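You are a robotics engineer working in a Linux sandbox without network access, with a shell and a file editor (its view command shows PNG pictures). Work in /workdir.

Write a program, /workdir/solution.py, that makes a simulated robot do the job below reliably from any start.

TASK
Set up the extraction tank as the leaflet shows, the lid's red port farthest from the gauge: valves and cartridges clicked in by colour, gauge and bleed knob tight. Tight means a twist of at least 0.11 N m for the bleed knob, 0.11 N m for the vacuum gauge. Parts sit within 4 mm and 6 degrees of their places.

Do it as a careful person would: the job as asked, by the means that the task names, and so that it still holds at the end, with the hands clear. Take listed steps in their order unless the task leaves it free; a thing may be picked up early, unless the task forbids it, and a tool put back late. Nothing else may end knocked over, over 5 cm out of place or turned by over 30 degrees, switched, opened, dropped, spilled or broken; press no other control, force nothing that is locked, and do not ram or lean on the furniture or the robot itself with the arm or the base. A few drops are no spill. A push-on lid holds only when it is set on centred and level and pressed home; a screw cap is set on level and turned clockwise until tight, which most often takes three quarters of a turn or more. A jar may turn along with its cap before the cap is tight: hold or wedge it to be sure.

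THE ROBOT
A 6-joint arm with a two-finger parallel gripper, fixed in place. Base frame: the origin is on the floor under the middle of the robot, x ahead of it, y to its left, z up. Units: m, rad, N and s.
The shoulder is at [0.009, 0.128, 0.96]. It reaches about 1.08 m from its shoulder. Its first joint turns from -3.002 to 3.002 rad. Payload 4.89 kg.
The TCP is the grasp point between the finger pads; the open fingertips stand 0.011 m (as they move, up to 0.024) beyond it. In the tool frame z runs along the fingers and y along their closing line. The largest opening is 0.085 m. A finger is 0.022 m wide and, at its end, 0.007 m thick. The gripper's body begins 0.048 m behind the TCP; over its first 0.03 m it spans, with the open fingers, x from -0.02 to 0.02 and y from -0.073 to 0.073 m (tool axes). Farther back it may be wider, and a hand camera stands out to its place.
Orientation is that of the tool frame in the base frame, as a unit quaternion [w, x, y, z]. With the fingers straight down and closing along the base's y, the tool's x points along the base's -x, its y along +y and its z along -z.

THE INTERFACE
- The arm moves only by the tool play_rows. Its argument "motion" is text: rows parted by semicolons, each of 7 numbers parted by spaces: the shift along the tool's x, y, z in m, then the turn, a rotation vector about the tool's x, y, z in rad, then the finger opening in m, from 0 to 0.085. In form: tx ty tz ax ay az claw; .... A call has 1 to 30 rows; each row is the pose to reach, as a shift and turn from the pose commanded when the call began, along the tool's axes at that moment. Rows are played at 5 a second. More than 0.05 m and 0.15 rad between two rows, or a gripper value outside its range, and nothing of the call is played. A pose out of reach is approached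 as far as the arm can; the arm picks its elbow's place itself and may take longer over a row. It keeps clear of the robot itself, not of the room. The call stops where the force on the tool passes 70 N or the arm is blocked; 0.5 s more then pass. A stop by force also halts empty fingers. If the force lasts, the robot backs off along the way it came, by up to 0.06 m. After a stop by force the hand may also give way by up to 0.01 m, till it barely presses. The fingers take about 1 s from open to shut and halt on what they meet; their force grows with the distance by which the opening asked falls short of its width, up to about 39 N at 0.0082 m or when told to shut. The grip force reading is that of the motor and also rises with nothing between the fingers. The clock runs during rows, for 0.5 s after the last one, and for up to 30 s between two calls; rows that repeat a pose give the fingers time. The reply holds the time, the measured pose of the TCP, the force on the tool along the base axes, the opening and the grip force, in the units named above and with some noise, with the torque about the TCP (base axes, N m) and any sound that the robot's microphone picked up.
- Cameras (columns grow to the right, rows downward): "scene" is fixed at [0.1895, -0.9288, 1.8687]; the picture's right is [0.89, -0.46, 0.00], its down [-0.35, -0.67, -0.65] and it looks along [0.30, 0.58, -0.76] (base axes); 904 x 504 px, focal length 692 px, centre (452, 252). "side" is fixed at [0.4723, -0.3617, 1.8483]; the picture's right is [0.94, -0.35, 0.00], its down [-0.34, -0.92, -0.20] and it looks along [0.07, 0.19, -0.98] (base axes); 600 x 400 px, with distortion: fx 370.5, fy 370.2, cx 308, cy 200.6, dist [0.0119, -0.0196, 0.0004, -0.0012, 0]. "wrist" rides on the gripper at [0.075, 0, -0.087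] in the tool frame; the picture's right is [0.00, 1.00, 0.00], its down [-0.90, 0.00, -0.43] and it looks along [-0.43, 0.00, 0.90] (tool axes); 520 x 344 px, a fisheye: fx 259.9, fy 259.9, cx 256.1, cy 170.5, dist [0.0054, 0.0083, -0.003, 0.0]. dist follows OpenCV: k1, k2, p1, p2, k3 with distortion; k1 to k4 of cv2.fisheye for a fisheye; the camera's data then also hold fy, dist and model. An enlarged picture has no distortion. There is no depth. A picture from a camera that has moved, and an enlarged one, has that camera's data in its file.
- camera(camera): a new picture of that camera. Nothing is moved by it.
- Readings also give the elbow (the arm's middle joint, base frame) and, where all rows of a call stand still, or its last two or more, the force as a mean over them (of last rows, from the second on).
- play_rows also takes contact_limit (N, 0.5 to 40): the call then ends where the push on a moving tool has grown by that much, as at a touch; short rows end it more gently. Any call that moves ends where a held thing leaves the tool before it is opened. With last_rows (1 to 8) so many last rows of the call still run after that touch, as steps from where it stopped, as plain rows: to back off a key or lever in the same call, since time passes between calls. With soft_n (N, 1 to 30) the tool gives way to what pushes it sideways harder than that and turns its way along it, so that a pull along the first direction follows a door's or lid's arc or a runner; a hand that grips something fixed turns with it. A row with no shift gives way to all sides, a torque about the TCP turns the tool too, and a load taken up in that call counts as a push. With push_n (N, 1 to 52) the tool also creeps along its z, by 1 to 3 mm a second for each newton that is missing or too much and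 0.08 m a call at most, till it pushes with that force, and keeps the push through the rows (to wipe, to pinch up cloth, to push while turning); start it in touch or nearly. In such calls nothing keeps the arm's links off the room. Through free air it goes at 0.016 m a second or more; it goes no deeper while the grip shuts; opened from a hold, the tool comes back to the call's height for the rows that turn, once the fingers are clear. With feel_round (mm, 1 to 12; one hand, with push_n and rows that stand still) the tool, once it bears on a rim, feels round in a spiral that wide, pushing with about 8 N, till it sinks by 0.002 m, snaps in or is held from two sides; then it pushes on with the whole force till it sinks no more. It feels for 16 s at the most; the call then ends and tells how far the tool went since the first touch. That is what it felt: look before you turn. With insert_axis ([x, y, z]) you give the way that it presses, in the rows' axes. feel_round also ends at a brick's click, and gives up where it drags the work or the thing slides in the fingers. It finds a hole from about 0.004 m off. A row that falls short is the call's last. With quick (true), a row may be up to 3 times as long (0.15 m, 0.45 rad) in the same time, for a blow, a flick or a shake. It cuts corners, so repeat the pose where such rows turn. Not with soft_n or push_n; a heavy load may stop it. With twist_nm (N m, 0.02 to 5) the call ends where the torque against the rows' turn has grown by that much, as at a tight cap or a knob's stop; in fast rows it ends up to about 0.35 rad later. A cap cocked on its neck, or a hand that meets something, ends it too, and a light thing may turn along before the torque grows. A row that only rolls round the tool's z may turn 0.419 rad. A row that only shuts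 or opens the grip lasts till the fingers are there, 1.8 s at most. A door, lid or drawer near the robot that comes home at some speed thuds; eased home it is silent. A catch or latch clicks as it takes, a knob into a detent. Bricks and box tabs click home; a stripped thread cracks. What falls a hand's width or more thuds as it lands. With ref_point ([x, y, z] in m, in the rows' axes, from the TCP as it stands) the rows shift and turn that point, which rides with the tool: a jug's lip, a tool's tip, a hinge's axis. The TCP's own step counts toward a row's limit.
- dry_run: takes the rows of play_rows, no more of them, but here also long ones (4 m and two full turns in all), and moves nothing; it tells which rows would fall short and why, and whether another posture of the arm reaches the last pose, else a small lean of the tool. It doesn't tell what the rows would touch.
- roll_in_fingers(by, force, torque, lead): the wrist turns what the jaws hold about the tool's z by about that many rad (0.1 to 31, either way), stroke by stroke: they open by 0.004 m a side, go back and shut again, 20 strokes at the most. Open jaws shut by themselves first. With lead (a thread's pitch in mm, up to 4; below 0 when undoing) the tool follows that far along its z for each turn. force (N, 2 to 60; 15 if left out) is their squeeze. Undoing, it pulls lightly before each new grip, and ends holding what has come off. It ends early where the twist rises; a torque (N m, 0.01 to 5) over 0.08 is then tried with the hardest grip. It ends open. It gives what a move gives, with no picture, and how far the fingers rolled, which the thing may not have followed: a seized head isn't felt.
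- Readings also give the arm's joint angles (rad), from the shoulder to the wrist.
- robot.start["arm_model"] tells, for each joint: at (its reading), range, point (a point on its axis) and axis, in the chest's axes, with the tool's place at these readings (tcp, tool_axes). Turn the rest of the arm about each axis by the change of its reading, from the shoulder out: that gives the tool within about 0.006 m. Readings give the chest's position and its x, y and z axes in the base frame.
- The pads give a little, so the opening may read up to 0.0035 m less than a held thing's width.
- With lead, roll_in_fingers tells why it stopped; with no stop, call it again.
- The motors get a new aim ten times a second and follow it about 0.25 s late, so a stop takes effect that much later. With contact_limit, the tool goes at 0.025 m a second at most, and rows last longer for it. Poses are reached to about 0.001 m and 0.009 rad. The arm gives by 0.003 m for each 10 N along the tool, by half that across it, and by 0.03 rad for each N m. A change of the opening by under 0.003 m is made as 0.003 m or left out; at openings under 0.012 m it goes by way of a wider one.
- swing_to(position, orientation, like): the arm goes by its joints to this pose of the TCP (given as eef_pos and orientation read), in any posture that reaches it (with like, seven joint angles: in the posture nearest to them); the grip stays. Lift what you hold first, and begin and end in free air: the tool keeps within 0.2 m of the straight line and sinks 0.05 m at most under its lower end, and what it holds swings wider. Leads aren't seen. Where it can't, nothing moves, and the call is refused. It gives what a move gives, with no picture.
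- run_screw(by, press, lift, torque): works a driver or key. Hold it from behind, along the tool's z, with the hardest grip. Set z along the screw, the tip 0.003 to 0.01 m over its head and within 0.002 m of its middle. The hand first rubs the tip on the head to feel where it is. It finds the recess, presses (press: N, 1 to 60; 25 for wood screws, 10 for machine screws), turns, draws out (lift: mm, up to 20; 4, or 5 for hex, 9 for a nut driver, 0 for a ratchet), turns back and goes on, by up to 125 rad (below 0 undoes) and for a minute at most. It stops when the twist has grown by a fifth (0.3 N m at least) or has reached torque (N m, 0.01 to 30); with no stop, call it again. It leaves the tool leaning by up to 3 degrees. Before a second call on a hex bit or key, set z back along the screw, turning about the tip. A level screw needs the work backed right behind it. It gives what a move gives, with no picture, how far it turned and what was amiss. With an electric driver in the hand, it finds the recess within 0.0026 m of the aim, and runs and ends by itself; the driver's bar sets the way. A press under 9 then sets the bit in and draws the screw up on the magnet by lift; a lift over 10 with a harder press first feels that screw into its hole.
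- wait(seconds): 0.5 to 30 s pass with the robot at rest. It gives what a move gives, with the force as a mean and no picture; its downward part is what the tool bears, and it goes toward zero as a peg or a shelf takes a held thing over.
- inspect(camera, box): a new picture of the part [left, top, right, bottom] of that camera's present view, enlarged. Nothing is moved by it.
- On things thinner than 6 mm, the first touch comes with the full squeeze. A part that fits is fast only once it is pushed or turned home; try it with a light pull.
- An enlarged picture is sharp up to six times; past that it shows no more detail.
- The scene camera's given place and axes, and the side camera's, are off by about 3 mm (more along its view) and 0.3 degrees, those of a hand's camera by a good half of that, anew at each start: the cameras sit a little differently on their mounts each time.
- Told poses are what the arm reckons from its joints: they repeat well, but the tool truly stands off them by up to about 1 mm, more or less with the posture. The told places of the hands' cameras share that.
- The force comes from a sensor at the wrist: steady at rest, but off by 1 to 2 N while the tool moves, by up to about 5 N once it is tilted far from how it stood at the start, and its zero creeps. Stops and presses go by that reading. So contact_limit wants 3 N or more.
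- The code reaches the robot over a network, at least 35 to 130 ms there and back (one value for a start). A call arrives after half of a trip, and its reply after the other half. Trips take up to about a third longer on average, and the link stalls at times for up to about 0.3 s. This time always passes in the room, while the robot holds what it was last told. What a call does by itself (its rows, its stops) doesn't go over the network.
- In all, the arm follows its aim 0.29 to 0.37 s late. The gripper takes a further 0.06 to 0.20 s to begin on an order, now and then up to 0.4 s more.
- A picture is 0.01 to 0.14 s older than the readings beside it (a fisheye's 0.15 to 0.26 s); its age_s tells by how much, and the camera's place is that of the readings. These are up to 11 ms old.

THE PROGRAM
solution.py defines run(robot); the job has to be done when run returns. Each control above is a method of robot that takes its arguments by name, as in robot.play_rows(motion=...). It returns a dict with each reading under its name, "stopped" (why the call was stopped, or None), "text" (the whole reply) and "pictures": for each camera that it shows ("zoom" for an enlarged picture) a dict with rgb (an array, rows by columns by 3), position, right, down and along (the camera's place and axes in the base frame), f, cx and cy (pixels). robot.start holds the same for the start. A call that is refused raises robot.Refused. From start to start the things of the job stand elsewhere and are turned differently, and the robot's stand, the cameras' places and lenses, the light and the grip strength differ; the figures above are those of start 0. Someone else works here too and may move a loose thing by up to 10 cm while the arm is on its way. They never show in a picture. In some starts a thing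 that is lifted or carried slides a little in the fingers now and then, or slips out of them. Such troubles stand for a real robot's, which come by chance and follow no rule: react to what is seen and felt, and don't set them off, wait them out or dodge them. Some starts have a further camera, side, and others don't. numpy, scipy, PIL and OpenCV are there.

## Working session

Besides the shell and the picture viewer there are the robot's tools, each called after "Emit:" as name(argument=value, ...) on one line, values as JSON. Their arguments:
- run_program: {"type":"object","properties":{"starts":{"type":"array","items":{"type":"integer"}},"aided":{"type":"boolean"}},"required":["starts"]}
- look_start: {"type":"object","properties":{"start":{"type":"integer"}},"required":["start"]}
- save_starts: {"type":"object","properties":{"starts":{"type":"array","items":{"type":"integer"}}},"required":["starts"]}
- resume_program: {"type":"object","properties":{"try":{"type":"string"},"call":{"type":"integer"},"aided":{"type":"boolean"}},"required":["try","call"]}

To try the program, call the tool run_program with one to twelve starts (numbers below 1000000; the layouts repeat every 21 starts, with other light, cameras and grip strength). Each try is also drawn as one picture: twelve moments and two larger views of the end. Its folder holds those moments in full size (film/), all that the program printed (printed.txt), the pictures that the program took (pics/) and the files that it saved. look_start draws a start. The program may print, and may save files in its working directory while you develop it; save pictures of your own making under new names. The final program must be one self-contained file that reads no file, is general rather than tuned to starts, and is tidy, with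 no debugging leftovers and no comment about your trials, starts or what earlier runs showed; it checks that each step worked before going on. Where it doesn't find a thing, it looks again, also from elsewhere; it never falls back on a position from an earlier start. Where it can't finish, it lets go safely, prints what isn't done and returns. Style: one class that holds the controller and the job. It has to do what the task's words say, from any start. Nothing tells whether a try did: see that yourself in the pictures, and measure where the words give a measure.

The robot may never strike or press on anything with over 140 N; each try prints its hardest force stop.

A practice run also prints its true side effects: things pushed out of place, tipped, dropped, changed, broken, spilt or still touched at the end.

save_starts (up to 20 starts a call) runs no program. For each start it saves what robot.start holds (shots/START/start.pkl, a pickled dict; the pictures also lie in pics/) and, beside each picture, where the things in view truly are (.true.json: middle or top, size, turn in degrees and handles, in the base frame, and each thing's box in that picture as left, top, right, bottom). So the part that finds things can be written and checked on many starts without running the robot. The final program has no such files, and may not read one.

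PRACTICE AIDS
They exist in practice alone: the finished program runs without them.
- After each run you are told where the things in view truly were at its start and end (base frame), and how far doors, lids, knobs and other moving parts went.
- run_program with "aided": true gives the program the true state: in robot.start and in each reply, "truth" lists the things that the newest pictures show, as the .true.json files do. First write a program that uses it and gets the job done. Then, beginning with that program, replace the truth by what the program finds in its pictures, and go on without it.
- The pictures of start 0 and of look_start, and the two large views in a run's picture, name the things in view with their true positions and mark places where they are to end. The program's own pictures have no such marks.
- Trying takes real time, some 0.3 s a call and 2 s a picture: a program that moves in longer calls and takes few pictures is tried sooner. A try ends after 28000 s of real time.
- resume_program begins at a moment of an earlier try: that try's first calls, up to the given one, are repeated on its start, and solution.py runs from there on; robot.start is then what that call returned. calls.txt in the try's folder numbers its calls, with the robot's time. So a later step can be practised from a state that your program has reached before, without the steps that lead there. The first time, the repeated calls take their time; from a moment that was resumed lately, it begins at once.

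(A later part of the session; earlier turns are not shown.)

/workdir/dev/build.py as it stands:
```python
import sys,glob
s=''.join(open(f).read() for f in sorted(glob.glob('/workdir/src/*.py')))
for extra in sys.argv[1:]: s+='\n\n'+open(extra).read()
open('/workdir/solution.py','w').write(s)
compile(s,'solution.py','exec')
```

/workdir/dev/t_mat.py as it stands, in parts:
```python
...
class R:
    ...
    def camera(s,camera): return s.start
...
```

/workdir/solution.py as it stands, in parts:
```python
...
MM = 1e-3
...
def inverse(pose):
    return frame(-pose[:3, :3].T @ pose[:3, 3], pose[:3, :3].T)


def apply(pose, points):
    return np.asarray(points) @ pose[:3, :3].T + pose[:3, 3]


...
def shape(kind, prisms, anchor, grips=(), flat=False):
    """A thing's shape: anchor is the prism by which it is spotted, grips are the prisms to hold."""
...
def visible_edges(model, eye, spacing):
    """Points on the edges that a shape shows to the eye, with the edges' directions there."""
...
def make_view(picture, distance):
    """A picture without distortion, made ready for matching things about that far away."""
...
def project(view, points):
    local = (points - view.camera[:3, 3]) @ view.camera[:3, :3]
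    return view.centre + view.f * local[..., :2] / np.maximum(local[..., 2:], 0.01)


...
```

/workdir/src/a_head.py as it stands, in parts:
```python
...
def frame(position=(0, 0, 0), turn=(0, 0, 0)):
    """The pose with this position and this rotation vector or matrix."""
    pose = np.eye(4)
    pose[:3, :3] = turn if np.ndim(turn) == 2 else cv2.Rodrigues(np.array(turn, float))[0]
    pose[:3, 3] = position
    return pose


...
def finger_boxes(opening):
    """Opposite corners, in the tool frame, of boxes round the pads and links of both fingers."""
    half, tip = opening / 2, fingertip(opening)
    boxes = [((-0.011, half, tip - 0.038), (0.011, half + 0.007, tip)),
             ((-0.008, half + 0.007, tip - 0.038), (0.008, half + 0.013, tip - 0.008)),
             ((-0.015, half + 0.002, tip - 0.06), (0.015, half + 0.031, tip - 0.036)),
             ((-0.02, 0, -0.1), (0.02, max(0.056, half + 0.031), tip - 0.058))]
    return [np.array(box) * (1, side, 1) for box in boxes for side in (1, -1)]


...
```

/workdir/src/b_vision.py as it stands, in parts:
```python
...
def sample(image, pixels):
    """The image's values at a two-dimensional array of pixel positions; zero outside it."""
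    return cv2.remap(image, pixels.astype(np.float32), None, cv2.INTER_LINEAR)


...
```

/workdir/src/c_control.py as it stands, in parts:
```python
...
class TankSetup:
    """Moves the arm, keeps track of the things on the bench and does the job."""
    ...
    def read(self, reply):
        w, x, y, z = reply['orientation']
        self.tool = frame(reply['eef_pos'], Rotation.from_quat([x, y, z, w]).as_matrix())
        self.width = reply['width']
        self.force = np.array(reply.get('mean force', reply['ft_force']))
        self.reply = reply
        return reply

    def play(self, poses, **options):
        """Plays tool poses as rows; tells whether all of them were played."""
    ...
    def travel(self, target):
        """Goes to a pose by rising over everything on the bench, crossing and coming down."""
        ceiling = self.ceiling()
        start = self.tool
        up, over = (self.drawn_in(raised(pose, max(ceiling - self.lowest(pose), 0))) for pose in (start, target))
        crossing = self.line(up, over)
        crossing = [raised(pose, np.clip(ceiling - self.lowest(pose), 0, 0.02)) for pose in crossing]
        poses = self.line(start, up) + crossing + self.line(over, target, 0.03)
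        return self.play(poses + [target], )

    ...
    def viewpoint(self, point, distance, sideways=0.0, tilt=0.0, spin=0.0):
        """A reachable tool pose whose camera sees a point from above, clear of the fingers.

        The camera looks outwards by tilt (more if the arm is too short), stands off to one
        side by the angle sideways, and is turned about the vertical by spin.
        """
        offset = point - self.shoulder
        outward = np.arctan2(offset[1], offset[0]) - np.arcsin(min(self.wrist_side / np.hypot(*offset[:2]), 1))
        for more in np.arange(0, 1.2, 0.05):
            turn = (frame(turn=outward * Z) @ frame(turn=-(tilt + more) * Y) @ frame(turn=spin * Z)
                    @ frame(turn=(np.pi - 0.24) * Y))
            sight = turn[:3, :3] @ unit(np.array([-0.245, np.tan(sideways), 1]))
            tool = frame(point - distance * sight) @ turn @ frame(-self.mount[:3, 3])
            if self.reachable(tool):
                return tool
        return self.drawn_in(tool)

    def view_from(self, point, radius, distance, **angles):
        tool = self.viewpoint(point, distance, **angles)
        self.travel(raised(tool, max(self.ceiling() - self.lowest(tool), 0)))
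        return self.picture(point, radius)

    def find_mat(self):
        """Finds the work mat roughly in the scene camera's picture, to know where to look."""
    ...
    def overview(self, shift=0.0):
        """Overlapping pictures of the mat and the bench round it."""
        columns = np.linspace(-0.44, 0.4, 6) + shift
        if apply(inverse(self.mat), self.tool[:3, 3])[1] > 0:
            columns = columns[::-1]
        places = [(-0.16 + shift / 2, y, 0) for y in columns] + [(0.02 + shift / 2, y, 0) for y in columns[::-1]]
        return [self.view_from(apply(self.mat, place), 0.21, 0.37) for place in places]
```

Emit:
run_program(starts=[1,14])

```text
start 1: the program ran to its end; ended at 40 s after 37 calls; force stops 0; side effects: none; picture: runs/009_start1/film.png
truly, at the start (base frame, m): vial holder middle [0.652, 0.395, 0.781], turned -90.0 degrees; collecting vial middle [0.65, 0.201, 0.776], turned -94.0 degrees; collecting vial middle [0.649, 0.035, 0.776], turned 98.0 degrees; collecting vial middle [0.615, 0.145, 0.776], turned 172.0 degrees; collecting vial middle [0.728, -0.001, 0.776], turned -78.0 degrees; tank lid middle [0.9, 0.438, 0.768], turned 90.0 degrees; red flow valve middle [0.727, 0.374, 0.768], turned -90.0 degrees; red cartridge middle [0.617, -0.128, 0.757], turned -89.0 degrees; yellow flow valve middle [0.746, 0.493, 0.756], turned 113.0 degrees; yellow cartridge middle [0.748, -0.295, 0.749], turned -90.0 degrees; green flow valve middle [0.76, 0.264, 0.756], turned 78.0 degrees; green cartridge middle [0.67, -0.035, 0.757], turned -44.0 degrees; blue flow valve middle [0.78, 0.442, 0.756], turned 93.0 degrees; blue cartridge middle [0.74, -0.142, 0.757], turned 99.0 degrees; bleed knob middle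 [0.822, -0.19, 0.761], turned -21.0 degrees; vacuum gauge middle [0.822, -0.103, 0.769], turned -176.0 degrees
truly, at the end (base frame, m): vial holder middle [0.652, 0.395, 0.781], turned -90.0 degrees; collecting vial middle [0.65, 0.201, 0.776], turned -94.0 degrees; collecting vial middle [0.649, 0.035, 0.776], turned 98.0 degrees; collecting vial middle [0.615, 0.145, 0.776], turned 172.0 degrees; collecting vial middle [0.728, -0.001, 0.776], turned -78.0 degrees; tank lid middle [0.9, 0.438, 0.768], turned 90.0 degrees; red flow valve middle [0.727, 0.374, 0.768], turned -90.0 degrees; red cartridge middle [0.617, -0.128, 0.757], turned -89.0 degrees; yellow flow valve middle [0.746, 0.493, 0.756], turned 113.0 degrees; yellow cartridge middle [0.748, -0.295, 0.749], turned -90.0 degrees; green flow valve middle [0.76, 0.264, 0.756], turned 78.0 degrees; green cartridge middle [0.67, -0.035, 0.757], turned -44.0 degrees; blue flow valve middle [0.78, 0.442, 0.756], turned 93.0 degrees; blue cartridge middle [0.74, -0.142, 0.757], turned 99.0 degrees; bleed knob middle [0.822, -0.19, 0.761], turned -21.0 degrees; vacuum gauge middle [0.822, -0.103, 0.769], turned -176.0 degrees
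[0.837 0.153 0.75 ] 0.0

start 14: the program ran to its end; ended at 43 s after 37 calls; force stops 0; side effects: none; picture: runs/009_start14/film.png
truly, at the start (base frame, m): vial holder middle [0.769, -0.143, 0.781], turned -131.0 degrees; collecting vial middle [0.61, -0.475, 0.776], turned 6.0 degrees; collecting vial middle [0.641, -0.26, 0.776], turned 63.0 degrees; collecting vial middle [0.419, -0.555, 0.776], turned 75.0 degrees; collecting vial middle [0.617, -0.334, 0.776], turned 53.0 degrees; tank lid middle [1.06, -0.198, 0.771], turned -143.0 degrees; red flow valve middle [0.862, -0.12, 0.756], turned 179.0 degrees; red cartridge middle [0.557, -0.493, 0.757], turned 141.0 degrees; yellow flow valve middle [0.979, -0.093, 0.756], turned -12.0 degrees; yellow cartridge middle [0.428, -0.611, 0.75], turned 153.0 degrees; green flow valve middle [0.826, -0.252, 0.756], turned -79.0 degrees; green cartridge middle [0.567, -0.386, 0.757], turned 139.0 degrees; blue flow valve middle [0.921, -0.107, 0.768], turned -135.0 degrees; blue cartridge middle [0.499, -0.473, 0.757], turned 111.0 degrees; bleed knob middle [0.535, -0.592, 0.764], turned -135.0 degrees; vacuum gauge middle [0.592, -0.535, 0.772], turned -135.0 degrees
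truly, at the end (base frame, m): vial holder middle [0.769, -0.143, 0.781], turned -131.0 degrees; collecting vial middle [0.61, -0.475, 0.776], turned 6.0 degrees; collecting vial middle [0.641, -0.26, 0.776], turned 63.0 degrees; collecting vial middle [0.419, -0.555, 0.776], turned 75.0 degrees; collecting vial middle [0.617, -0.334, 0.776], turned 53.0 degrees; tank lid middle [1.06, -0.198, 0.771], turned -143.0 degrees; red flow valve middle [0.862, -0.12, 0.756], turned 179.0 degrees; red cartridge middle [0.557, -0.493, 0.757], turned 141.0 degrees; yellow flow valve middle [0.979, -0.093, 0.756], turned -12.0 degrees; yellow cartridge middle [0.428, -0.611, 0.75], turned 153.0 degrees; green flow valve middle [0.826, -0.252, 0.756], turned -79.0 degrees; green cartridge middle [0.567, -0.386, 0.757], turned 139.0 degrees; blue flow valve middle [0.921, -0.107, 0.768], turned -135.0 degrees; blue cartridge middle [0.499, -0.473, 0.757], turned 111.0 degrees; bleed knob middle [0.535, -0.592, 0.764], turned -135.0 degrees; vacuum gauge middle [0.592, -0.535, 0.772], turned -135.0 degrees
[ 0.813 -0.39   0.75 ] -44.7
```

```bash
cd /workdir && cat > dev/views.py <<'E'
import sys,pickle,glob,json,time; sys.path.insert(0,'/workdir')
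from solution import *
def load(i):
    f=sorted(glob.glob(f'/workdir/runs/*_start{i}/views.pkl'))[-1]
    d=pickle.load(open(f,'rb')); out=[]
    for v in d['views']:
        c=v['told']
        w=make_view(dict(rgb=v['rgb'],position=c[:3,3],right=c[:3,0],down=c[:3,1],along=c[:3,2],f=v['f'],cx=v['centre'][0]+.5,cy=v['centre'][1]+.5),v['pixel']*v['f'])
        w.clear=v['clear']; w.tool=v['tool']; w.inner=cv2.erode(w.clear,np.ones((9,9),np.uint8),borderValue=0); w.unclaimed=w.clear.copy()
        out.append(w)
    return d['mat'],out
def truth(i):
    return json.load(open(f'/workdir/shots/{i%21}/pics/000_scene.true.json'))['things']
def sheet(ims,out,cols,size):
    ims=[cv2.resize(im,(size,size),interpolation=cv2.INTER_AREA) for im in ims]
    while len(ims)%cols: ims.append(0*ims[0])
    cv2.imwrite(out,np.vstack([np.hstack(ims[k:k+cols]) for k in range(0,len(ims),cols)])[...,::-1])
def u8(v): return (v.rgb*255).astype(np.uint8)
def draw(im,v,model,pose,col=(255,0,255)):
    e=visible_edges(model,apply(inverse(pose),v.camera[:3,3]),1.5*MM)
    for p in project(v,apply(pose,e[:,:3])):
        x,y=np.round(p).astype(int)
        if 0<=x<im.shape[1] and 0<=y<im.shape[0]: im[y,x]=col
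if __name__=='__main__':
    mat,vs=load(int(sys.argv[1]))
    ims=[]
    for v in vs:
        im=u8(v).copy(); cs=cv2.findContours(1-v.clear,cv2.RETR_EXTERNAL,cv2.CHAIN_APPROX_SIMPLE)[0]; cv2.drawContours(im,cs,-1,(255,0,0),1); ims.append(im)
        print(im.shape,round(v.f),v.told[:3,3].round(3))
    sheet(ims,'/workdir/pics/v.png',4,380)
E
python3 dev/views.py 1
```

```text
(520, 520, 3) 386 [ 0.539 -0.185  1.078]
(520, 520, 3) 386 [ 0.519 -0.052  1.078]
(520, 520, 3) 386 [0.507 0.073 1.077]
(520, 520, 3) 386 [0.506 0.195 1.077]
(520, 520, 3) 386 [0.517 0.323 1.078]
(520, 520, 3) 386 [0.533 0.461 1.078]
(520, 520, 3) 386 [0.704 0.476 1.078]
(520, 520, 3) 386 [0.694 0.335 1.079]
(520, 520, 3) 384 [0.686 0.199 1.077]
(520, 520, 3) 388 [0.687 0.068 1.079]
(520, 520, 3) 386 [ 0.694 -0.066  1.078]
(520, 520, 3) 384 [ 0.707 -0.204  1.078]
```

View /workdir/pics/v.png

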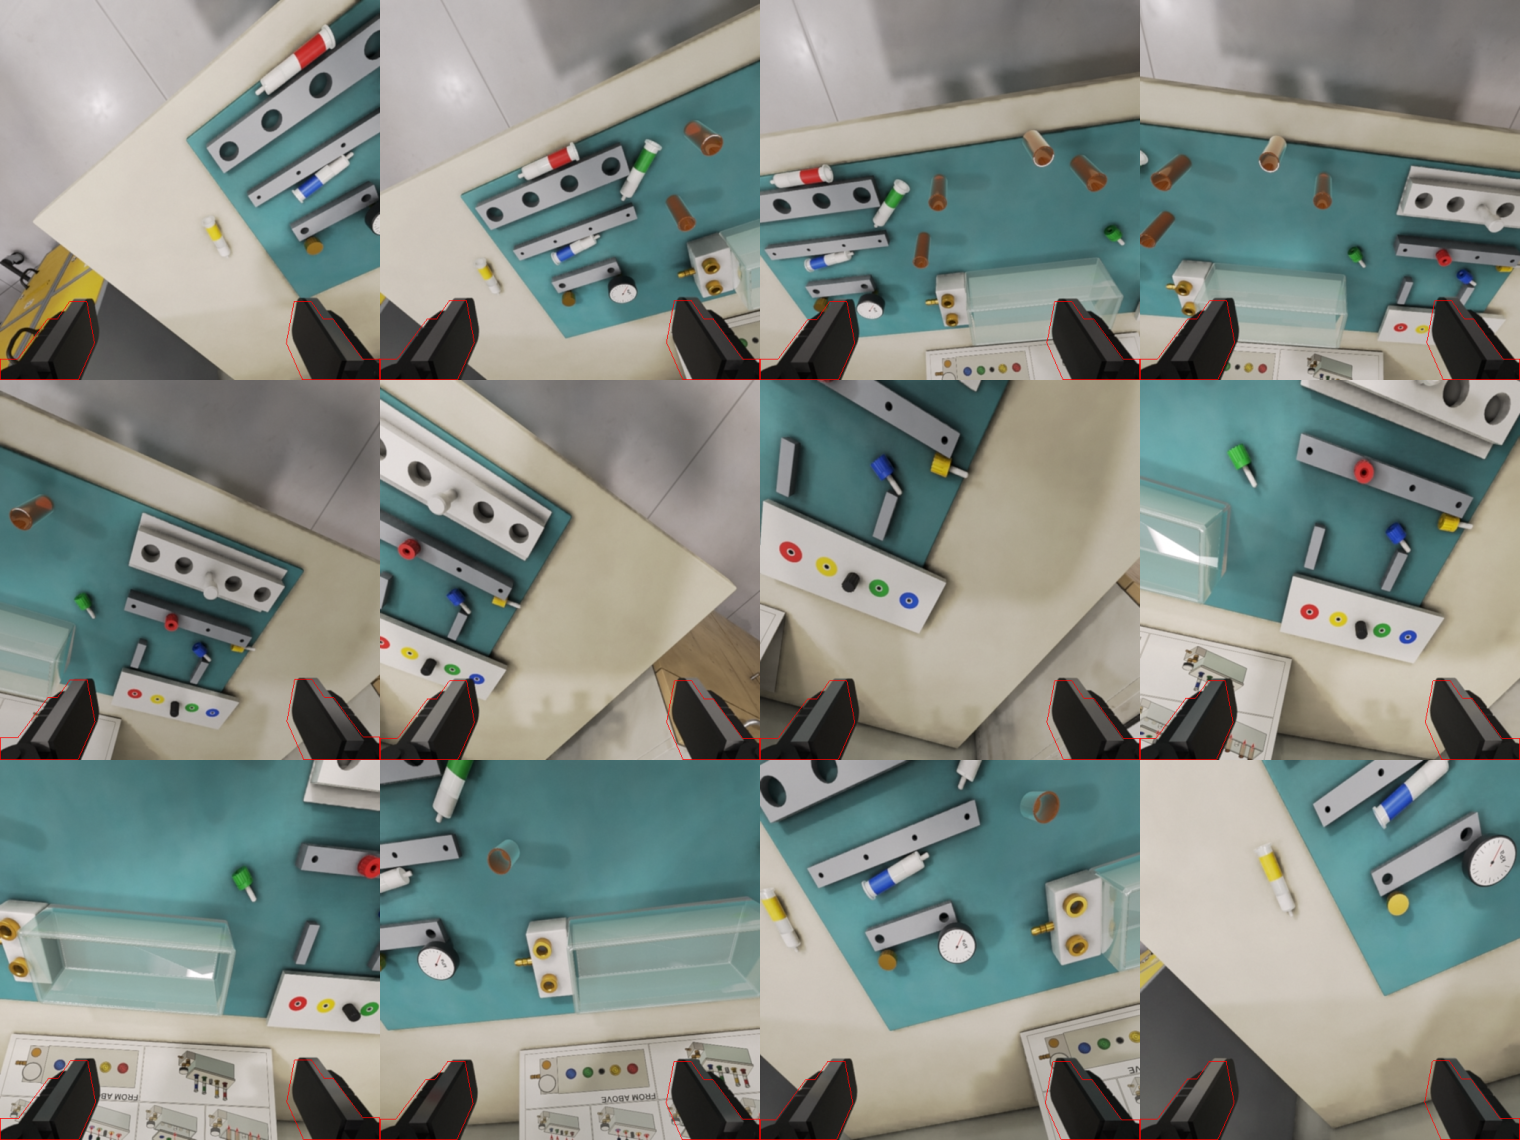

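```bash
cd /workdir && cat > dev/t_range.py <<'E'
from views import *
class R:
    def __init__(s,i): s.start=pickle.load(open(f'/workdir/shots/{i}/start.pkl','rb'))
    def camera(s,camera): return s.start
P={}; mats={}
for i in range(20):
    r=R(i); j=TankSetup(r); m=j.find_mat(); mats[i]=m
    for t in truth(i):
        P.setdefault(t['name'].split()[-1],[]).append(apply(inverse(m),t['centre']))
for k,v in P.items(): print(k,(np.min(v,0)*1e3).round(),(np.max(v,0)*1e3).round())
pickle.dump(mats,open('/workdir/dev/mats.pkl','wb'))
# rectified picture of a plane through the leaflet
ims=[]
for i in (0,1,2,3,5,10,12,14):
    v=make_view(R(i).start['pictures']['scene'],1.2); m=mats[i]
    g=np.stack(np.meshgrid(np.arange(0.45,-0.35,-0.002),np.arange(0.6,-0.6,-0.002),[-0.008],indexing='ij'),-1)[:,:,0]
    im=(sample(v.rgb,project(v,apply(m,g)))*255).astype(np.uint8)
    for x in np.arange(-0.3,0.45,0.1): im[int((0.45-x)/0.002),::3]=(255,0,0)
    for y in np.arange(-0.5,0.6,0.1): im[::3,int((0.6-y)/0.002)]=(255,0,0)
    ims.append(im)
cv2.imwrite('/workdir/pics/v.png',np.vstack([np.hstack(ims[k:k+2]) for k in range(0,8,2)])[...,::-1])
E
cd dev && python3 t_range.py
```

```text
holder [-238.  -60.   30.] [-163.  365.   31.]
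vial [-241. -432.    0.] [ 52. 109.  26.]
lid [-40. 245.  18.] [ 63. 310.  26.]
valve [-199.   88.    1.] [-57. 359.  18.]
cartridge [-266. -450.   -1.] [ -54. -107.   38.]
knob [ -95. -450.    3.] [  -8. -333.   14.]
gauge [ -59. -280.   19.] [   1. -222.   22.]
```

View /workdir/pics/v.png

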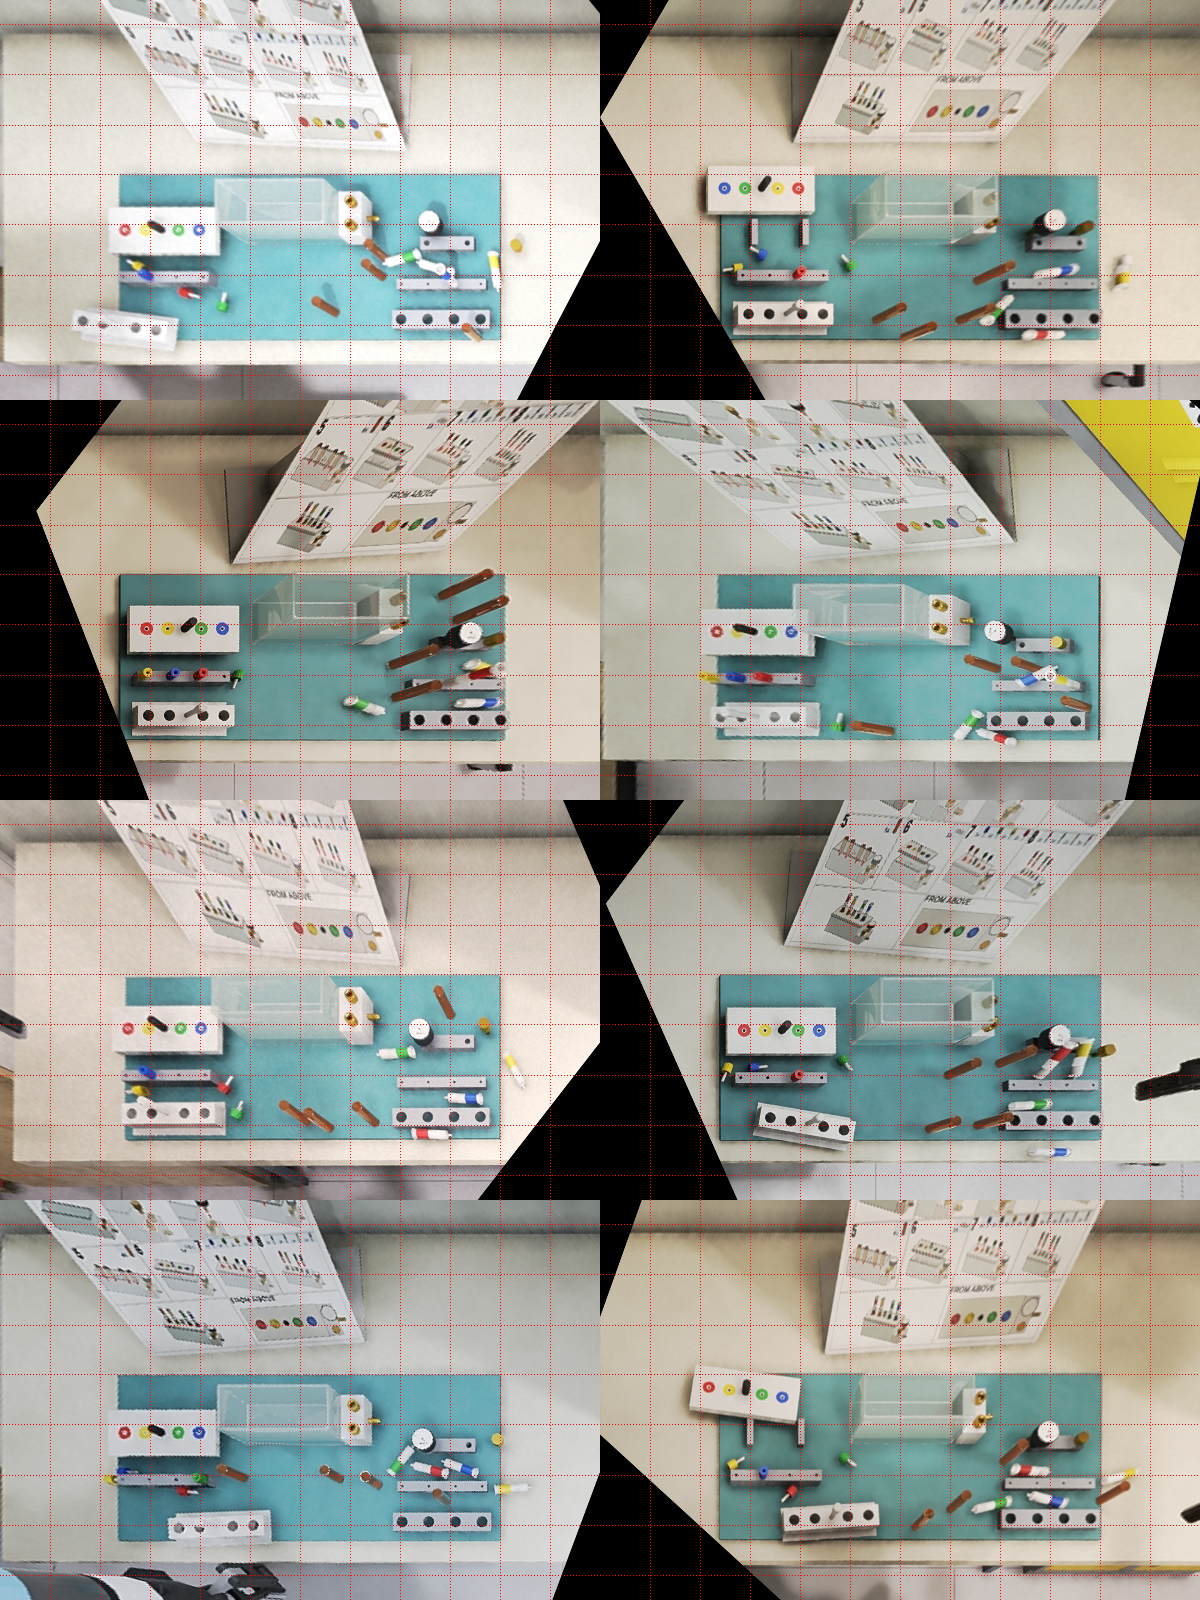

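```bash
cd /workdir && python3 - <<'E'
s=open('src/c_control.py').read()
s=s.replace("@ frame(turn=(np.pi - 0.24) * Y))","@ frame(turn=(np.pi + 0.24) * Y))")
s=s.replace("""places = [(-0.16 + shift / 2, y, 0) for y in columns] + [(0.02 + shift / 2, y, 0) for y in columns[::-1]]
        return [self.view_from(apply(self.mat, place), 0.21, 0.37) for place in places]""",
"""places = [(-0.15 + shift / 2, y, 0) for y in columns] + [(shift / 2, y, 0) for y in columns[::-1]]
        return [self.view_from(apply(self.mat, place), 0.2, 0.36, tilt=0.3) for place in places]""")
s=s.replace("return self.play(poses + [target], )","return self.play(poses + [target])")
open('src/c_control.py','w').write(s)
s=open('src/a_head.py').read()
s=s.replace("((-0.008, half + 0.007, tip - 0.038), (0.008, half + 0.013, tip - 0.008))","((-0.008, half + 0.007, tip - 0.038), (0.008, half + 0.013, tip - 0.006))")
open('src/a_head.py','w').write(s)
E
cat > dev/collect.py <<'E'
import pickle
def run(robot):
    job = TankSetup(robot)
    job.mat = job.find_mat()
    views = job.overview()
    block = apply(job.mat, (-0.004, -0.13, 0.05))
    for distance, tilt, spin, sideways in ((0.2, 0.2, -1.5, 0), (0.2, 0.1, 0, 0), (0.2, 0.2, 1.5, 0), (0.24, 0.95, 0, 0), (0.36, 0.1, 1.5, 0), (0.36, 0.1, -1.5, 0)):
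        views.append(job.view_from(block, 0.055, distance, tilt=tilt, spin=spin, sideways=sideways))
    pickle.dump(dict(mat=job.mat, mount=job.mount, views=[dict(rgb=(v.rgb * 255).round().astype(np.uint8), told=v.told, f=v.f, centre=v.centre, pixel=v.pixel, clear=v.clear, tool=v.tool) for v in views]), open('views.pkl', 'wb'))
E
python3 dev/build.py dev/collect.py
```

```text
(no output)
```

Emit:
run_program(starts=[0,1,2,3,5,7,10,14,15,17])

```text
start 0: the program ran to its end; ended at 75 s after 55 calls; force stops 0; side effects: none; picture: runs/010_start0/film.png
truly, at the start (base frame, m): vial holder middle [0.582, 0.186, 0.781], turned -97.0 degrees; collecting vial middle [0.724, -0.32, 0.776], turned 90.0 degrees; collecting vial middle [0.616, -0.221, 0.776], turned 28.0 degrees; collecting vial middle [0.687, -0.315, 0.776], turned -139.0 degrees; collecting vial middle [0.565, -0.505, 0.776], turned 5.0 degrees; tank lid middle [0.767, 0.1, 0.776], turned -90.0 degrees; red flow valve middle [0.648, 0.058, 0.756], turned -120.0 degrees; red cartridge middle [0.701, -0.423, 0.757], turned 72.0 degrees; yellow flow valve middle [0.706, 0.165, 0.756], turned 77.0 degrees; yellow cartridge middle [0.69, -0.544, 0.757], turned -172.0 degrees; green flow valve middle [0.634, -0.006, 0.756], turned 4.0 degrees; green cartridge middle [0.717, -0.357, 0.757], turned 105.0 degrees; blue flow valve middle [0.677, 0.126, 0.768], turned -90.0 degrees; blue cartridge middle [0.667, -0.464, 0.788], turned -90.0 degrees; bleed knob middle [0.742, -0.586, 0.753], turned 162.0 degrees; vacuum gauge middle [0.774, -0.428, 0.769], turned -36.0 degrees
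truly, at the end (base frame, m): vial holder middle [0.582, 0.186, 0.781], turned -97.0 degrees; collecting vial middle [0.724, -0.32, 0.776], turned 90.0 degrees; collecting vial middle [0.616, -0.221, 0.776], turned 28.0 degrees; collecting vial middle [0.687, -0.315, 0.776], turned -139.0 degrees; collecting vial middle [0.565, -0.505, 0.776], turned 5.0 degrees; tank lid middle [0.767, 0.1, 0.776], turned -90.0 degrees; red flow valve middle [0.648, 0.058, 0.756], turned -120.0 degrees; red cartridge middle [0.701, -0.423, 0.757], turned 72.0 degrees; yellow flow valve middle [0.706, 0.165, 0.756], turned 77.0 degrees; yellow cartridge middle [0.69, -0.544, 0.757], turned -172.0 degrees; green flow valve middle [0.634, -0.006, 0.756], turned 4.0 degrees; green cartridge middle [0.717, -0.357, 0.757], turned 105.0 degrees; blue flow valve middle [0.677, 0.126, 0.768], turned -90.0 degrees; blue cartridge middle [0.667, -0.464, 0.788], turned -90.0 degrees; bleed knob middle [0.742, -0.586, 0.753], turned 162.0 degrees; vacuum gauge middle [0.774, -0.428, 0.769], turned -36.0 degrees

start 1: the program ran to its end; ended at 74 s after 55 calls; force stops 0; side effects: none; picture: runs/010_start1/film.png
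truly, at the start (base frame, m): vial holder middle [0.652, 0.395, 0.781], turned -90.0 degrees; collecting vial middle [0.65, 0.201, 0.776], turned -94.0 degrees; collecting vial middle [0.649, 0.035, 0.776], turned 98.0 degrees; collecting vial middle [0.615, 0.145, 0.776], turned 172.0 degrees; collecting vial middle [0.728, -0.001, 0.776], turned -78.0 degrees; tank lid middle [0.9, 0.438, 0.768], turned 90.0 degrees; red flow valve middle [0.727, 0.374, 0.768], turned -90.0 degrees; red cartridge middle [0.617, -0.128, 0.757], turned -89.0 degrees; yellow flow valve middle [0.746, 0.493, 0.756], turned 113.0 degrees; yellow cartridge middle [0.748, -0.295, 0.749], turned -90.0 degrees; green flow valve middle [0.76, 0.264, 0.756], turned 78.0 degrees; green cartridge middle [0.67, -0.035, 0.757], turned -44.0 degrees; blue flow valve middle [0.78, 0.442, 0.756], turned 93.0 degrees; blue cartridge middle [0.74, -0.142, 0.757], turned 99.0 degrees; bleed knob middle [0.822, -0.19, 0.761], turned -21.0 degrees; vacuum gauge middle [0.822, -0.103, 0.769], turned -176.0 degrees
truly, at the end (base frame, m): vial holder middle [0.652, 0.395, 0.781], turned -90.0 degrees; collecting vial middle [0.65, 0.201, 0.776], turned -94.0 degrees; collecting vial middle [0.649, 0.035, 0.776], turned 98.0 degrees; collecting vial middle [0.615, 0.145, 0.776], turned 172.0 degrees; collecting vial middle [0.728, -0.001, 0.776], turned -78.0 degrees; tank lid middle [0.9, 0.438, 0.768], turned 90.0 degrees; red flow valve middle [0.727, 0.374, 0.768], turned -90.0 degrees; red cartridge middle [0.617, -0.128, 0.757], turned -89.0 degrees; yellow flow valve middle [0.746, 0.493, 0.756], turned 113.0 degrees; yellow cartridge middle [0.748, -0.295, 0.749], turned -90.0 degrees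; green flow valve middle [0.76, 0.264, 0.756], turned 78.0 degrees; green cartridge middle [0.67, -0.035, 0.757], turned -44.0 degrees; blue flow valve middle [0.78, 0.442, 0.756], turned 93.0 degrees; blue cartridge middle [0.74, -0.142, 0.757], turned 99.0 degrees; bleed knob middle [0.822, -0.19, 0.761], turned -21.0 degrees; vacuum gauge middle [0.822, -0.103, 0.769], turned -176.0 degrees

start 2: the program ran to its end; ended at 78 s after 55 calls; force stops 0; side effects: none; picture: runs/010_start2/film.png
truly, at the start (base frame, m): vial holder middle [0.602, 0.195, 0.781], turned -90.0 degrees; collecting vial middle [0.646, -0.232, 0.776], turned 125.0 degrees; collecting vial middle [0.799, -0.352, 0.776], turned -108.0 degrees; collecting vial middle [0.71, -0.226, 0.776], turned -146.0 degrees; collecting vial middle [0.847, -0.324, 0.776], turned 126.0 degrees; tank lid middle [0.767, 0.2, 0.776], turned -90.0 degrees; red flow valve middle [0.677, 0.174, 0.768], turned -90.0 degrees; red cartridge middle [0.667, -0.312, 0.788], turned -90.0 degrees; yellow flow valve middle [0.677, 0.278, 0.768], turned -90.0 degrees; yellow cartridge middle [0.695, -0.4, 0.757], turned -109.0 degrees; green flow valve middle [0.675, 0.089, 0.756], turned 158.0 degrees; green cartridge middle [0.624, -0.165, 0.757], turned -109.0 degrees; blue flow valve middle [0.677, 0.226, 0.768], turned -90.0 degrees; blue cartridge middle [0.632, -0.375, 0.757], turned 90.0 degrees; bleed knob middle [0.747, -0.39, 0.764], turned -90.0 degrees; vacuum gauge middle [0.747, -0.31, 0.772], turned -90.0 degrees
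truly, at the end (base frame, m): vial holder middle [0.602, 0.195, 0.781], turned -90.0 degrees; collecting vial middle [0.646, -0.232, 0.776], turned 125.0 degrees; collecting vial middle [0.799, -0.352, 0.776], turned -108.0 degrees; collecting vial middle [0.71, -0.226, 0.776], turned -146.0 degrees; collecting vial middle [0.847, -0.324, 0.776], turned 126.0 degrees; tank lid middle [0.767, 0.2, 0.776], turned -90.0 degrees; red flow valve middle [0.677, 0.174, 0.768], turned -90.0 degrees; red cartridge middle [0.667, -0.312, 0.788], turned -90.0 degrees; yellow flow valve middle [0.677, 0.278, 0.768], turned -90.0 degrees; yellow cartridge middle [0.695, -0.4, 0.757], turned -109.0 degrees; green flow valve middle [0.675, 0.089, 0.756], turned 158.0 degrees; green cartridge middle [0.624, -0.165, 0.757], turned -109.0 degrees; blue flow valve middle [0.677, 0.226, 0.768], turned -90.0 degrees; blue cartridge middle [0.632, -0.375, 0.757], turned 90.0 degrees; bleed knob middle [0.747, -0.39, 0.764], turned -90.0 degrees; vacuum gauge middle [0.747, -0.31, 0.772], turned -90.0 degrees

start 3: the program ran to its end; ended at 81 s after 55 calls; force stops 0; side effects: none; picture: runs/010_start3/film.png
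truly, at the start (base frame, m): vial holder middle [0.552, 0.295, 0.781], turned -90.0 degrees; collecting vial middle [0.529, 0.063, 0.776], turned 176.0 degrees; collecting vial middle [0.654, -0.147, 0.776], turned 101.0 degrees; collecting vial middle [0.577, -0.328, 0.776], turned -132.0 degrees; collecting vial middle [0.651, -0.235, 0.776], turned 2.0 degrees; tank lid middle [0.717, 0.3, 0.776], turned -90.0 degrees; red flow valve middle [0.627, 0.274, 0.768], turned -90.0 degrees; red cartridge middle [0.517, -0.151, 0.756], turned -19.0 degrees; yellow flow valve middle [0.627, 0.378, 0.768], turned -90.0 degrees; yellow cartridge middle [0.617, -0.316, 0.788], turned -90.0 degrees; green flow valve middle [0.546, 0.154, 0.756], turned 77.0 degrees; green cartridge middle [0.536, -0.097, 0.757], turned 59.0 degrees; blue flow valve middle [0.627, 0.326, 0.768], turned -90.0 degrees; blue cartridge middle [0.636, -0.245, 0.764], turned -168.0 degrees; bleed knob middle [0.697, -0.29, 0.764], turned -90.0 degrees; vacuum gauge middle [0.713, -0.183, 0.769], turned 176.0 degrees
truly, at the end (base frame, m): vial holder middle [0.552, 0.295, 0.781], turned -90.0 degrees; collecting vial middle [0.529, 0.063, 0.776], turned 176.0 degrees; collecting vial middle [0.654, -0.147, 0.776], turned 101.0 degrees; collecting vial middle [0.577, -0.328, 0.776], turned -132.0 degrees; collecting vial middle [0.651, -0.235, 0.776], turned 2.0 degrees; tank lid middle [0.717, 0.3, 0.776], turned -90.0 degrees; red flow valve middle [0.627, 0.274, 0.768], turned -90.0 degrees; red cartridge middle [0.517, -0.151, 0.756], turned -19.0 degrees; yellow flow valve middle [0.627, 0.378, 0.768], turned -90.0 degrees; yellow cartridge middle [0.617, -0.316, 0.788], turned -90.0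 degrees; green flow valve middle [0.546, 0.154, 0.756], turned 77.0 degrees; green cartridge middle [0.536, -0.097, 0.757], turned 59.0 degrees; blue flow valve middle [0.627, 0.326, 0.768], turned -90.0 degrees; blue cartridge middle [0.636, -0.245, 0.764], turned -168.0 degrees; bleed knob middle [0.697, -0.29, 0.764], turned -90.0 degrees; vacuum gauge middle [0.713, -0.183, 0.769], turned 176.0 degrees

start 5: the program ran to its end; ended at 82 s after 55 calls; force stops 0; side effects: none; picture: runs/010_start5/film.png
truly, at the start (base frame, m): vial holder middle [0.652, 0.295, 0.781], turned -90.0 degrees; collecting vial middle [0.647, 0.038, 0.776], turned 30.0 degrees; collecting vial middle [0.644, -0.099, 0.776], turned 166.0 degrees; collecting vial middle [0.633, -0.008, 0.776], turned -25.0 degrees; collecting vial middle [0.86, -0.251, 0.776], turned 152.0 degrees; tank lid middle [0.817, 0.3, 0.776], turned -90.0 degrees; red flow valve middle [0.717, 0.191, 0.756], turned -21.0 degrees; red cartridge middle [0.615, -0.22, 0.757], turned -91.0 degrees; yellow flow valve middle [0.703, 0.375, 0.756], turned 93.0 degrees; yellow cartridge middle [0.744, -0.383, 0.749], turned -72.0 degrees; green flow valve middle [0.666, 0.168, 0.756], turned -11.0 degrees; green cartridge middle [0.777, -0.144, 0.757], turned 92.0 degrees; blue flow valve middle [0.727, 0.326, 0.768], turned -90.0 degrees; blue cartridge middle [0.686, -0.28, 0.757], turned 86.0 degrees; bleed knob middle [0.823, -0.326, 0.761], turned 43.0 degrees; vacuum gauge middle [0.797, -0.21, 0.772], turned -90.0 degrees
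truly, at the end (base frame, m): vial holder middle [0.652, 0.295, 0.781], turned -90.0 degrees; collecting vial middle [0.647, 0.038, 0.776], turned 30.0 degrees; collecting vial middle [0.644, -0.099, 0.776], turned 166.0 degrees; collecting vial middle [0.633, -0.008, 0.776], turned -25.0 degrees; collecting vial middle [0.86, -0.251, 0.776], turned 152.0 degrees; tank lid middle [0.817, 0.3, 0.776], turned -90.0 degrees; red flow valve middle [0.717, 0.191, 0.756], turned -21.0 degrees; red cartridge middle [0.615, -0.22, 0.757], turned -91.0 degrees; yellow flow valve middle [0.703, 0.375, 0.756], turned 93.0 degrees; yellow cartridge middle [0.744, -0.383, 0.749], turned -72.0 degrees; green flow valve middle [0.666, 0.168, 0.756], turned -11.0 degrees; green cartridge middle [0.777, -0.144, 0.757], turned 92.0 degrees; blue flow valve middle [0.727, 0.326, 0.768], turned -90.0 degrees; blue cartridge middle [0.686, -0.28, 0.757], turned 86.0 degrees; bleed knob middle [0.823, -0.326, 0.761], turned 43.0 degrees; vacuum gauge middle [0.797, -0.21, 0.772], turned -90.0 degrees

start 7: the program ran to its end; ended at 79 s after 55 calls; force stops 0; side effects: none; picture: runs/010_start7/film.png
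truly, at the start (base frame, m): vial holder middle [0.652, 0.395, 0.781], turned -90.0 degrees; collecting vial middle [0.621, -0.027, 0.776], turned 10.0 degrees; collecting vial middle [0.751, -0.09, 0.776], turned -94.0 degrees; collecting vial middle [0.728, -0.022, 0.776], turned 56.0 degrees; collecting vial middle [0.697, 0.035, 0.776], turned 145.0 degrees; tank lid middle [0.817, 0.4, 0.776], turned -90.0 degrees; red flow valve middle [0.727, 0.374, 0.768], turned -90.0 degrees; red cartridge middle [0.604, -0.113, 0.758], turned -121.0 degrees; yellow flow valve middle [0.727, 0.478, 0.768], turned -90.0 degrees; yellow cartridge middle [0.75, -0.231, 0.757], turned -86.0 degrees; green flow valve middle [0.703, 0.275, 0.756], turned -116.0 degrees; green cartridge middle [0.688, -0.036, 0.757], turned -149.0 degrees; blue flow valve middle [0.695, 0.422, 0.756], turned 169.0 degrees; blue cartridge middle [0.746, -0.142, 0.757], turned -137.0 degrees; bleed knob middle [0.791, -0.303, 0.753], turned -67.0 degrees; vacuum gauge middle [0.797, -0.11, 0.772], turned -90.0 degrees
truly, at the end (base frame, m): vial holder middle [0.652, 0.395, 0.781], turned -90.0 degrees; collecting vial middle [0.621, -0.027, 0.776], turned 10.0 degrees; collecting vial middle [0.751, -0.09, 0.776], turned -94.0 degrees; collecting vial middle [0.728, -0.022, 0.776], turned 56.0 degrees; collecting vial middle [0.697, 0.035, 0.776], turned 145.0 degrees; tank lid middle [0.817, 0.4, 0.776], turned -90.0 degrees; red flow valve middle [0.727, 0.374, 0.768], turned -90.0 degrees; red cartridge middle [0.604, -0.113, 0.758], turned -121.0 degrees; yellow flow valve middle [0.727, 0.478, 0.768], turned -90.0 degrees; yellow cartridge middle [0.75, -0.231, 0.757], turned -86.0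 degrees; green flow valve middle [0.703, 0.275, 0.756], turned -116.0 degrees; green cartridge middle [0.688, -0.036, 0.757], turned -149.0 degrees; blue flow valve middle [0.695, 0.422, 0.756], turned 169.0 degrees; blue cartridge middle [0.746, -0.142, 0.757], turned -137.0 degrees; bleed knob middle [0.791, -0.303, 0.753], turned -67.0 degrees; vacuum gauge middle [0.797, -0.11, 0.772], turned -90.0 degrees

start 10: the program ran to its end; ended at 76 s after 55 calls; force stops 0; side effects: none; picture: runs/010_start10/film.png
truly, at the start (base frame, m): vial holder middle [0.588, 0.4, 0.781], turned -100.0 degrees; collecting vial middle [0.714, 0.005, 0.776], turned -94.0 degrees; collecting vial middle [0.691, 0.107, 0.776], turned -99.0 degrees; collecting vial middle [0.584, 0.145, 0.776], turned 48.0 degrees; collecting vial middle [0.591, 0.049, 0.776], turned 36.0 degrees; tank lid middle [0.767, 0.45, 0.776], turned -90.0 degrees; red flow valve middle [0.677, 0.424, 0.768], turned -90.0 degrees; red cartridge middle [0.703, -0.065, 0.776], turned 104.0 degrees; yellow flow valve middle [0.691, 0.552, 0.756], turned 68.0 degrees; yellow cartridge middle [0.713, -0.136, 0.763], turned -145.0 degrees; green flow valve middle [0.709, 0.316, 0.756], turned 131.0 degrees; green cartridge middle [0.628, -0.039, 0.757], turned 174.0 degrees; blue flow valve middle [0.703, 0.488, 0.756], turned 5.0 degrees; blue cartridge middle [0.538, -0.088, 0.749], turned 179.0 degrees; bleed knob middle [0.73, -0.181, 0.761], turned -57.0 degrees; vacuum gauge middle [0.747, -0.06, 0.772], turned -90.0 degrees
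truly, at the end (base frame, m): vial holder middle [0.588, 0.4, 0.781], turned -100.0 degrees; collecting vial middle [0.714, 0.005, 0.776], turned -94.0 degrees; collecting vial middle [0.691, 0.107, 0.776], turned -99.0 degrees; collecting vial middle [0.584, 0.145, 0.776], turned 48.0 degrees; collecting vial middle [0.591, 0.049, 0.776], turned 36.0 degrees; tank lid middle [0.767, 0.45, 0.776], turned -90.0 degrees; red flow valve middle [0.677, 0.424, 0.768], turned -90.0 degrees; red cartridge middle [0.703, -0.065, 0.776], turned 104.0 degrees; yellow flow valve middle [0.691, 0.552, 0.756], turned 68.0 degrees; yellow cartridge middle [0.713, -0.136, 0.763], turned -145.0 degrees; green flow valve middle [0.709, 0.316, 0.756], turned 131.0 degrees; green cartridge middle [0.628, -0.039, 0.757], turned 174.0 degrees; blue flow valve middle [0.703, 0.488, 0.756], turned 5.0 degrees; blue cartridge middle [0.538, -0.088, 0.749], turned 179.0 degrees; bleed knob middle [0.73, -0.181, 0.761], turned -57.0 degrees; vacuum gauge middle [0.747, -0.06, 0.772], turned -90.0 degrees

start 14: the program ran to its end; ended at 78 s after 55 calls; force stops 0; side effects: none; picture: runs/010_start14/film.png
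truly, at the start (base frame, m): vial holder middle [0.769, -0.143, 0.781], turned -131.0 degrees; collecting vial middle [0.61, -0.475, 0.776], turned 6.0 degrees; collecting vial middle [0.641, -0.26, 0.776], turned 63.0 degrees; collecting vial middle [0.419, -0.555, 0.776], turned 75.0 degrees; collecting vial middle [0.617, -0.334, 0.776], turned 53.0 degrees; tank lid middle [1.06, -0.198, 0.771], turned -143.0 degrees; red flow valve middle [0.862, -0.12, 0.756], turned 179.0 degrees; red cartridge middle [0.557, -0.493, 0.757], turned 141.0 degrees; yellow flow valve middle [0.979, -0.093, 0.756], turned -12.0 degrees; yellow cartridge middle [0.428, -0.611, 0.75], turned 153.0 degrees; green flow valve middle [0.826, -0.252, 0.756], turned -79.0 degrees; green cartridge middle [0.567, -0.386, 0.757], turned 139.0 degrees; blue flow valve middle [0.921, -0.107, 0.768], turned -135.0 degrees; blue cartridge middle [0.499, -0.473, 0.757], turned 111.0 degrees; bleed knob middle [0.535, -0.592, 0.764], turned -135.0 degrees; vacuum gauge middle [0.592, -0.535, 0.772], turned -135.0 degrees
truly, at the end (base frame, m): vial holder middle [0.769, -0.143, 0.781], turned -131.0 degrees; collecting vial middle [0.61, -0.475, 0.776], turned 6.0 degrees; collecting vial middle [0.641, -0.26, 0.776], turned 63.0 degrees; collecting vial middle [0.419, -0.555, 0.776], turned 75.0 degrees; collecting vial middle [0.617, -0.334, 0.776], turned 53.0 degrees; tank lid middle [1.06, -0.198, 0.771], turned -143.0 degrees; red flow valve middle [0.862, -0.12, 0.756], turned 179.0 degrees; red cartridge middle [0.557, -0.493, 0.757], turned 141.0 degrees; yellow flow valve middle [0.979, -0.093, 0.756], turned -12.0 degrees; yellow cartridge middle [0.428, -0.611, 0.75], turned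 153.0 degrees; green flow valve middle [0.826, -0.252, 0.756], turned -79.0 degrees; green cartridge middle [0.567, -0.386, 0.757], turned 139.0 degrees; blue flow valve middle [0.921, -0.107, 0.768], turned -135.0 degrees; blue cartridge middle [0.499, -0.473, 0.757], turned 111.0 degrees; bleed knob middle [0.535, -0.592, 0.764], turned -135.0 degrees; vacuum gauge middle [0.592, -0.535, 0.772], turned -135.0 degrees

start 15: the program ran to its end; ended at 76 s after 55 calls; force stops 0; side effects: none; picture: runs/010_start15/film.png
truly, at the start (base frame, m): vial holder middle [0.652, 0.295, 0.781], turned -90.0 degrees; collecting vial middle [0.766, -0.252, 0.776], turned -95.0 degrees; collecting vial middle [0.708, -0.039, 0.776], turned -72.0 degrees; collecting vial middle [0.75, -0.038, 0.776], turned 179.0 degrees; collecting vial middle [0.63, -0.389, 0.75], turned 3.0 degrees; tank lid middle [0.817, 0.3, 0.776], turned -90.0 degrees; red flow valve middle [0.727, 0.274, 0.768], turned -90.0 degrees; red cartridge middle [0.71, -0.127, 0.757], turned 149.0 degrees; yellow flow valve middle [0.759, 0.382, 0.756], turned 133.0 degrees; yellow cartridge middle [0.76, -0.291, 0.757], turned 48.0 degrees; green flow valve middle [0.704, 0.154, 0.756], turned 109.0 degrees; green cartridge middle [0.764, -0.086, 0.757], turned 100.0 degrees; blue flow valve middle [0.727, 0.326, 0.768], turned -90.0 degrees; blue cartridge middle [0.683, -0.232, 0.757], turned 77.0 degrees; bleed knob middle [0.805, -0.333, 0.761], turned 119.0 degrees; vacuum gauge middle [0.802, -0.179, 0.769], turned -97.0 degrees
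truly, at the end (base frame, m): vial holder middle [0.652, 0.295, 0.781], turned -90.0 degrees; collecting vial middle [0.766, -0.252, 0.776], turned -95.0 degrees; collecting vial middle [0.708, -0.039, 0.776], turned -72.0 degrees; collecting vial middle [0.75, -0.038, 0.776], turned 179.0 degrees; collecting vial middle [0.63, -0.389, 0.75], turned 3.0 degrees; tank lid middle [0.817, 0.3, 0.776], turned -90.0 degrees; red flow valve middle [0.727, 0.274, 0.768], turned -90.0 degrees; red cartridge middle [0.71, -0.127, 0.757], turned 149.0 degrees; yellow flow valve middle [0.759, 0.382, 0.756], turned 133.0 degrees; yellow cartridge middle [0.76, -0.291, 0.757], turned 48.0 degrees; green flow valve middle [0.704, 0.154, 0.756], turned 109.0 degrees; green cartridge middle [0.764, -0.086, 0.757], turned 100.0 degrees; blue flow valve middle [0.727, 0.326, 0.768], turned -90.0 degrees; blue cartridge middle [0.683, -0.232, 0.757], turned 77.0 degrees; bleed knob middle [0.805, -0.333, 0.761], turned 119.0 degrees; vacuum gauge middle [0.802, -0.179, 0.769], turned -97.0 degrees

start 17: the program ran to its end; ended at 76 s after 55 calls; force stops 0; side effects: none; picture: runs/010_start17/film.png
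truly, at the start (base frame, m): vial holder middle [0.682, -0.067, 0.781], turned 160.0 degrees; collecting vial middle [0.646, -0.154, 0.776], turned 77.0 degrees; collecting vial middle [0.789, -0.297, 0.776], turned -120.0 degrees; collecting vial middle [0.723, -0.237, 0.776], turned -62.0 degrees; collecting vial middle [0.892, -0.42, 0.776], turned 106.0 degrees; tank lid middle [0.817, 0.15, 0.776], turned -90.0 degrees; red flow valve middle [0.718, 0.038, 0.756], turned -40.0 degrees; red cartridge middle [0.751, -0.35, 0.757], turned -24.0 degrees; yellow flow valve middle [0.723, 0.254, 0.756], turned 111.0 degrees; yellow cartridge middle [0.719, -0.51, 0.754], turned -155.0 degrees; green flow valve middle [0.651, 0.021, 0.757], turned -14.0 degrees; green cartridge middle [0.694, -0.318, 0.757], turned -2.0 degrees; blue flow valve middle [0.75, 0.153, 0.756], turned 10.0 degrees; blue cartridge middle [0.684, -0.41, 0.757], turned -18.0 degrees; bleed knob middle [0.816, -0.491, 0.761], turned 64.0 degrees; vacuum gauge middle [0.843, -0.375, 0.769], turned -88.0 degrees
truly, at the end (base frame, m): vial holder middle [0.682, -0.067, 0.781], turned 160.0 degrees; collecting vial middle [0.646, -0.154, 0.776], turned 77.0 degrees; collecting vial middle [0.789, -0.297, 0.776], turned -120.0 degrees; collecting vial middle [0.723, -0.237, 0.776], turned -62.0 degrees; collecting vial middle [0.892, -0.42, 0.776], turned 106.0 degrees; tank lid middle [0.817, 0.15, 0.776], turned -90.0 degrees; red flow valve middle [0.718, 0.038, 0.756], turned -40.0 degrees; red cartridge middle [0.751, -0.35, 0.757], turned -24.0 degrees; yellow flow valve middle [0.723, 0.254, 0.756], turned 111.0 degrees; yellow cartridge middle [0.719, -0.51, 0.754], turned -155.0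 degrees; green flow valve middle [0.651, 0.021, 0.757], turned -14.0 degrees; green cartridge middle [0.694, -0.318, 0.757], turned -2.0 degrees; blue flow valve middle [0.75, 0.153, 0.756], turned 10.0 degrees; blue cartridge middle [0.684, -0.41, 0.757], turned -18.0 degrees; bleed knob middle [0.816, -0.491, 0.761], turned 64.0 degrees; vacuum gauge middle [0.843, -0.375, 0.769], turned -88.0 degrees
```

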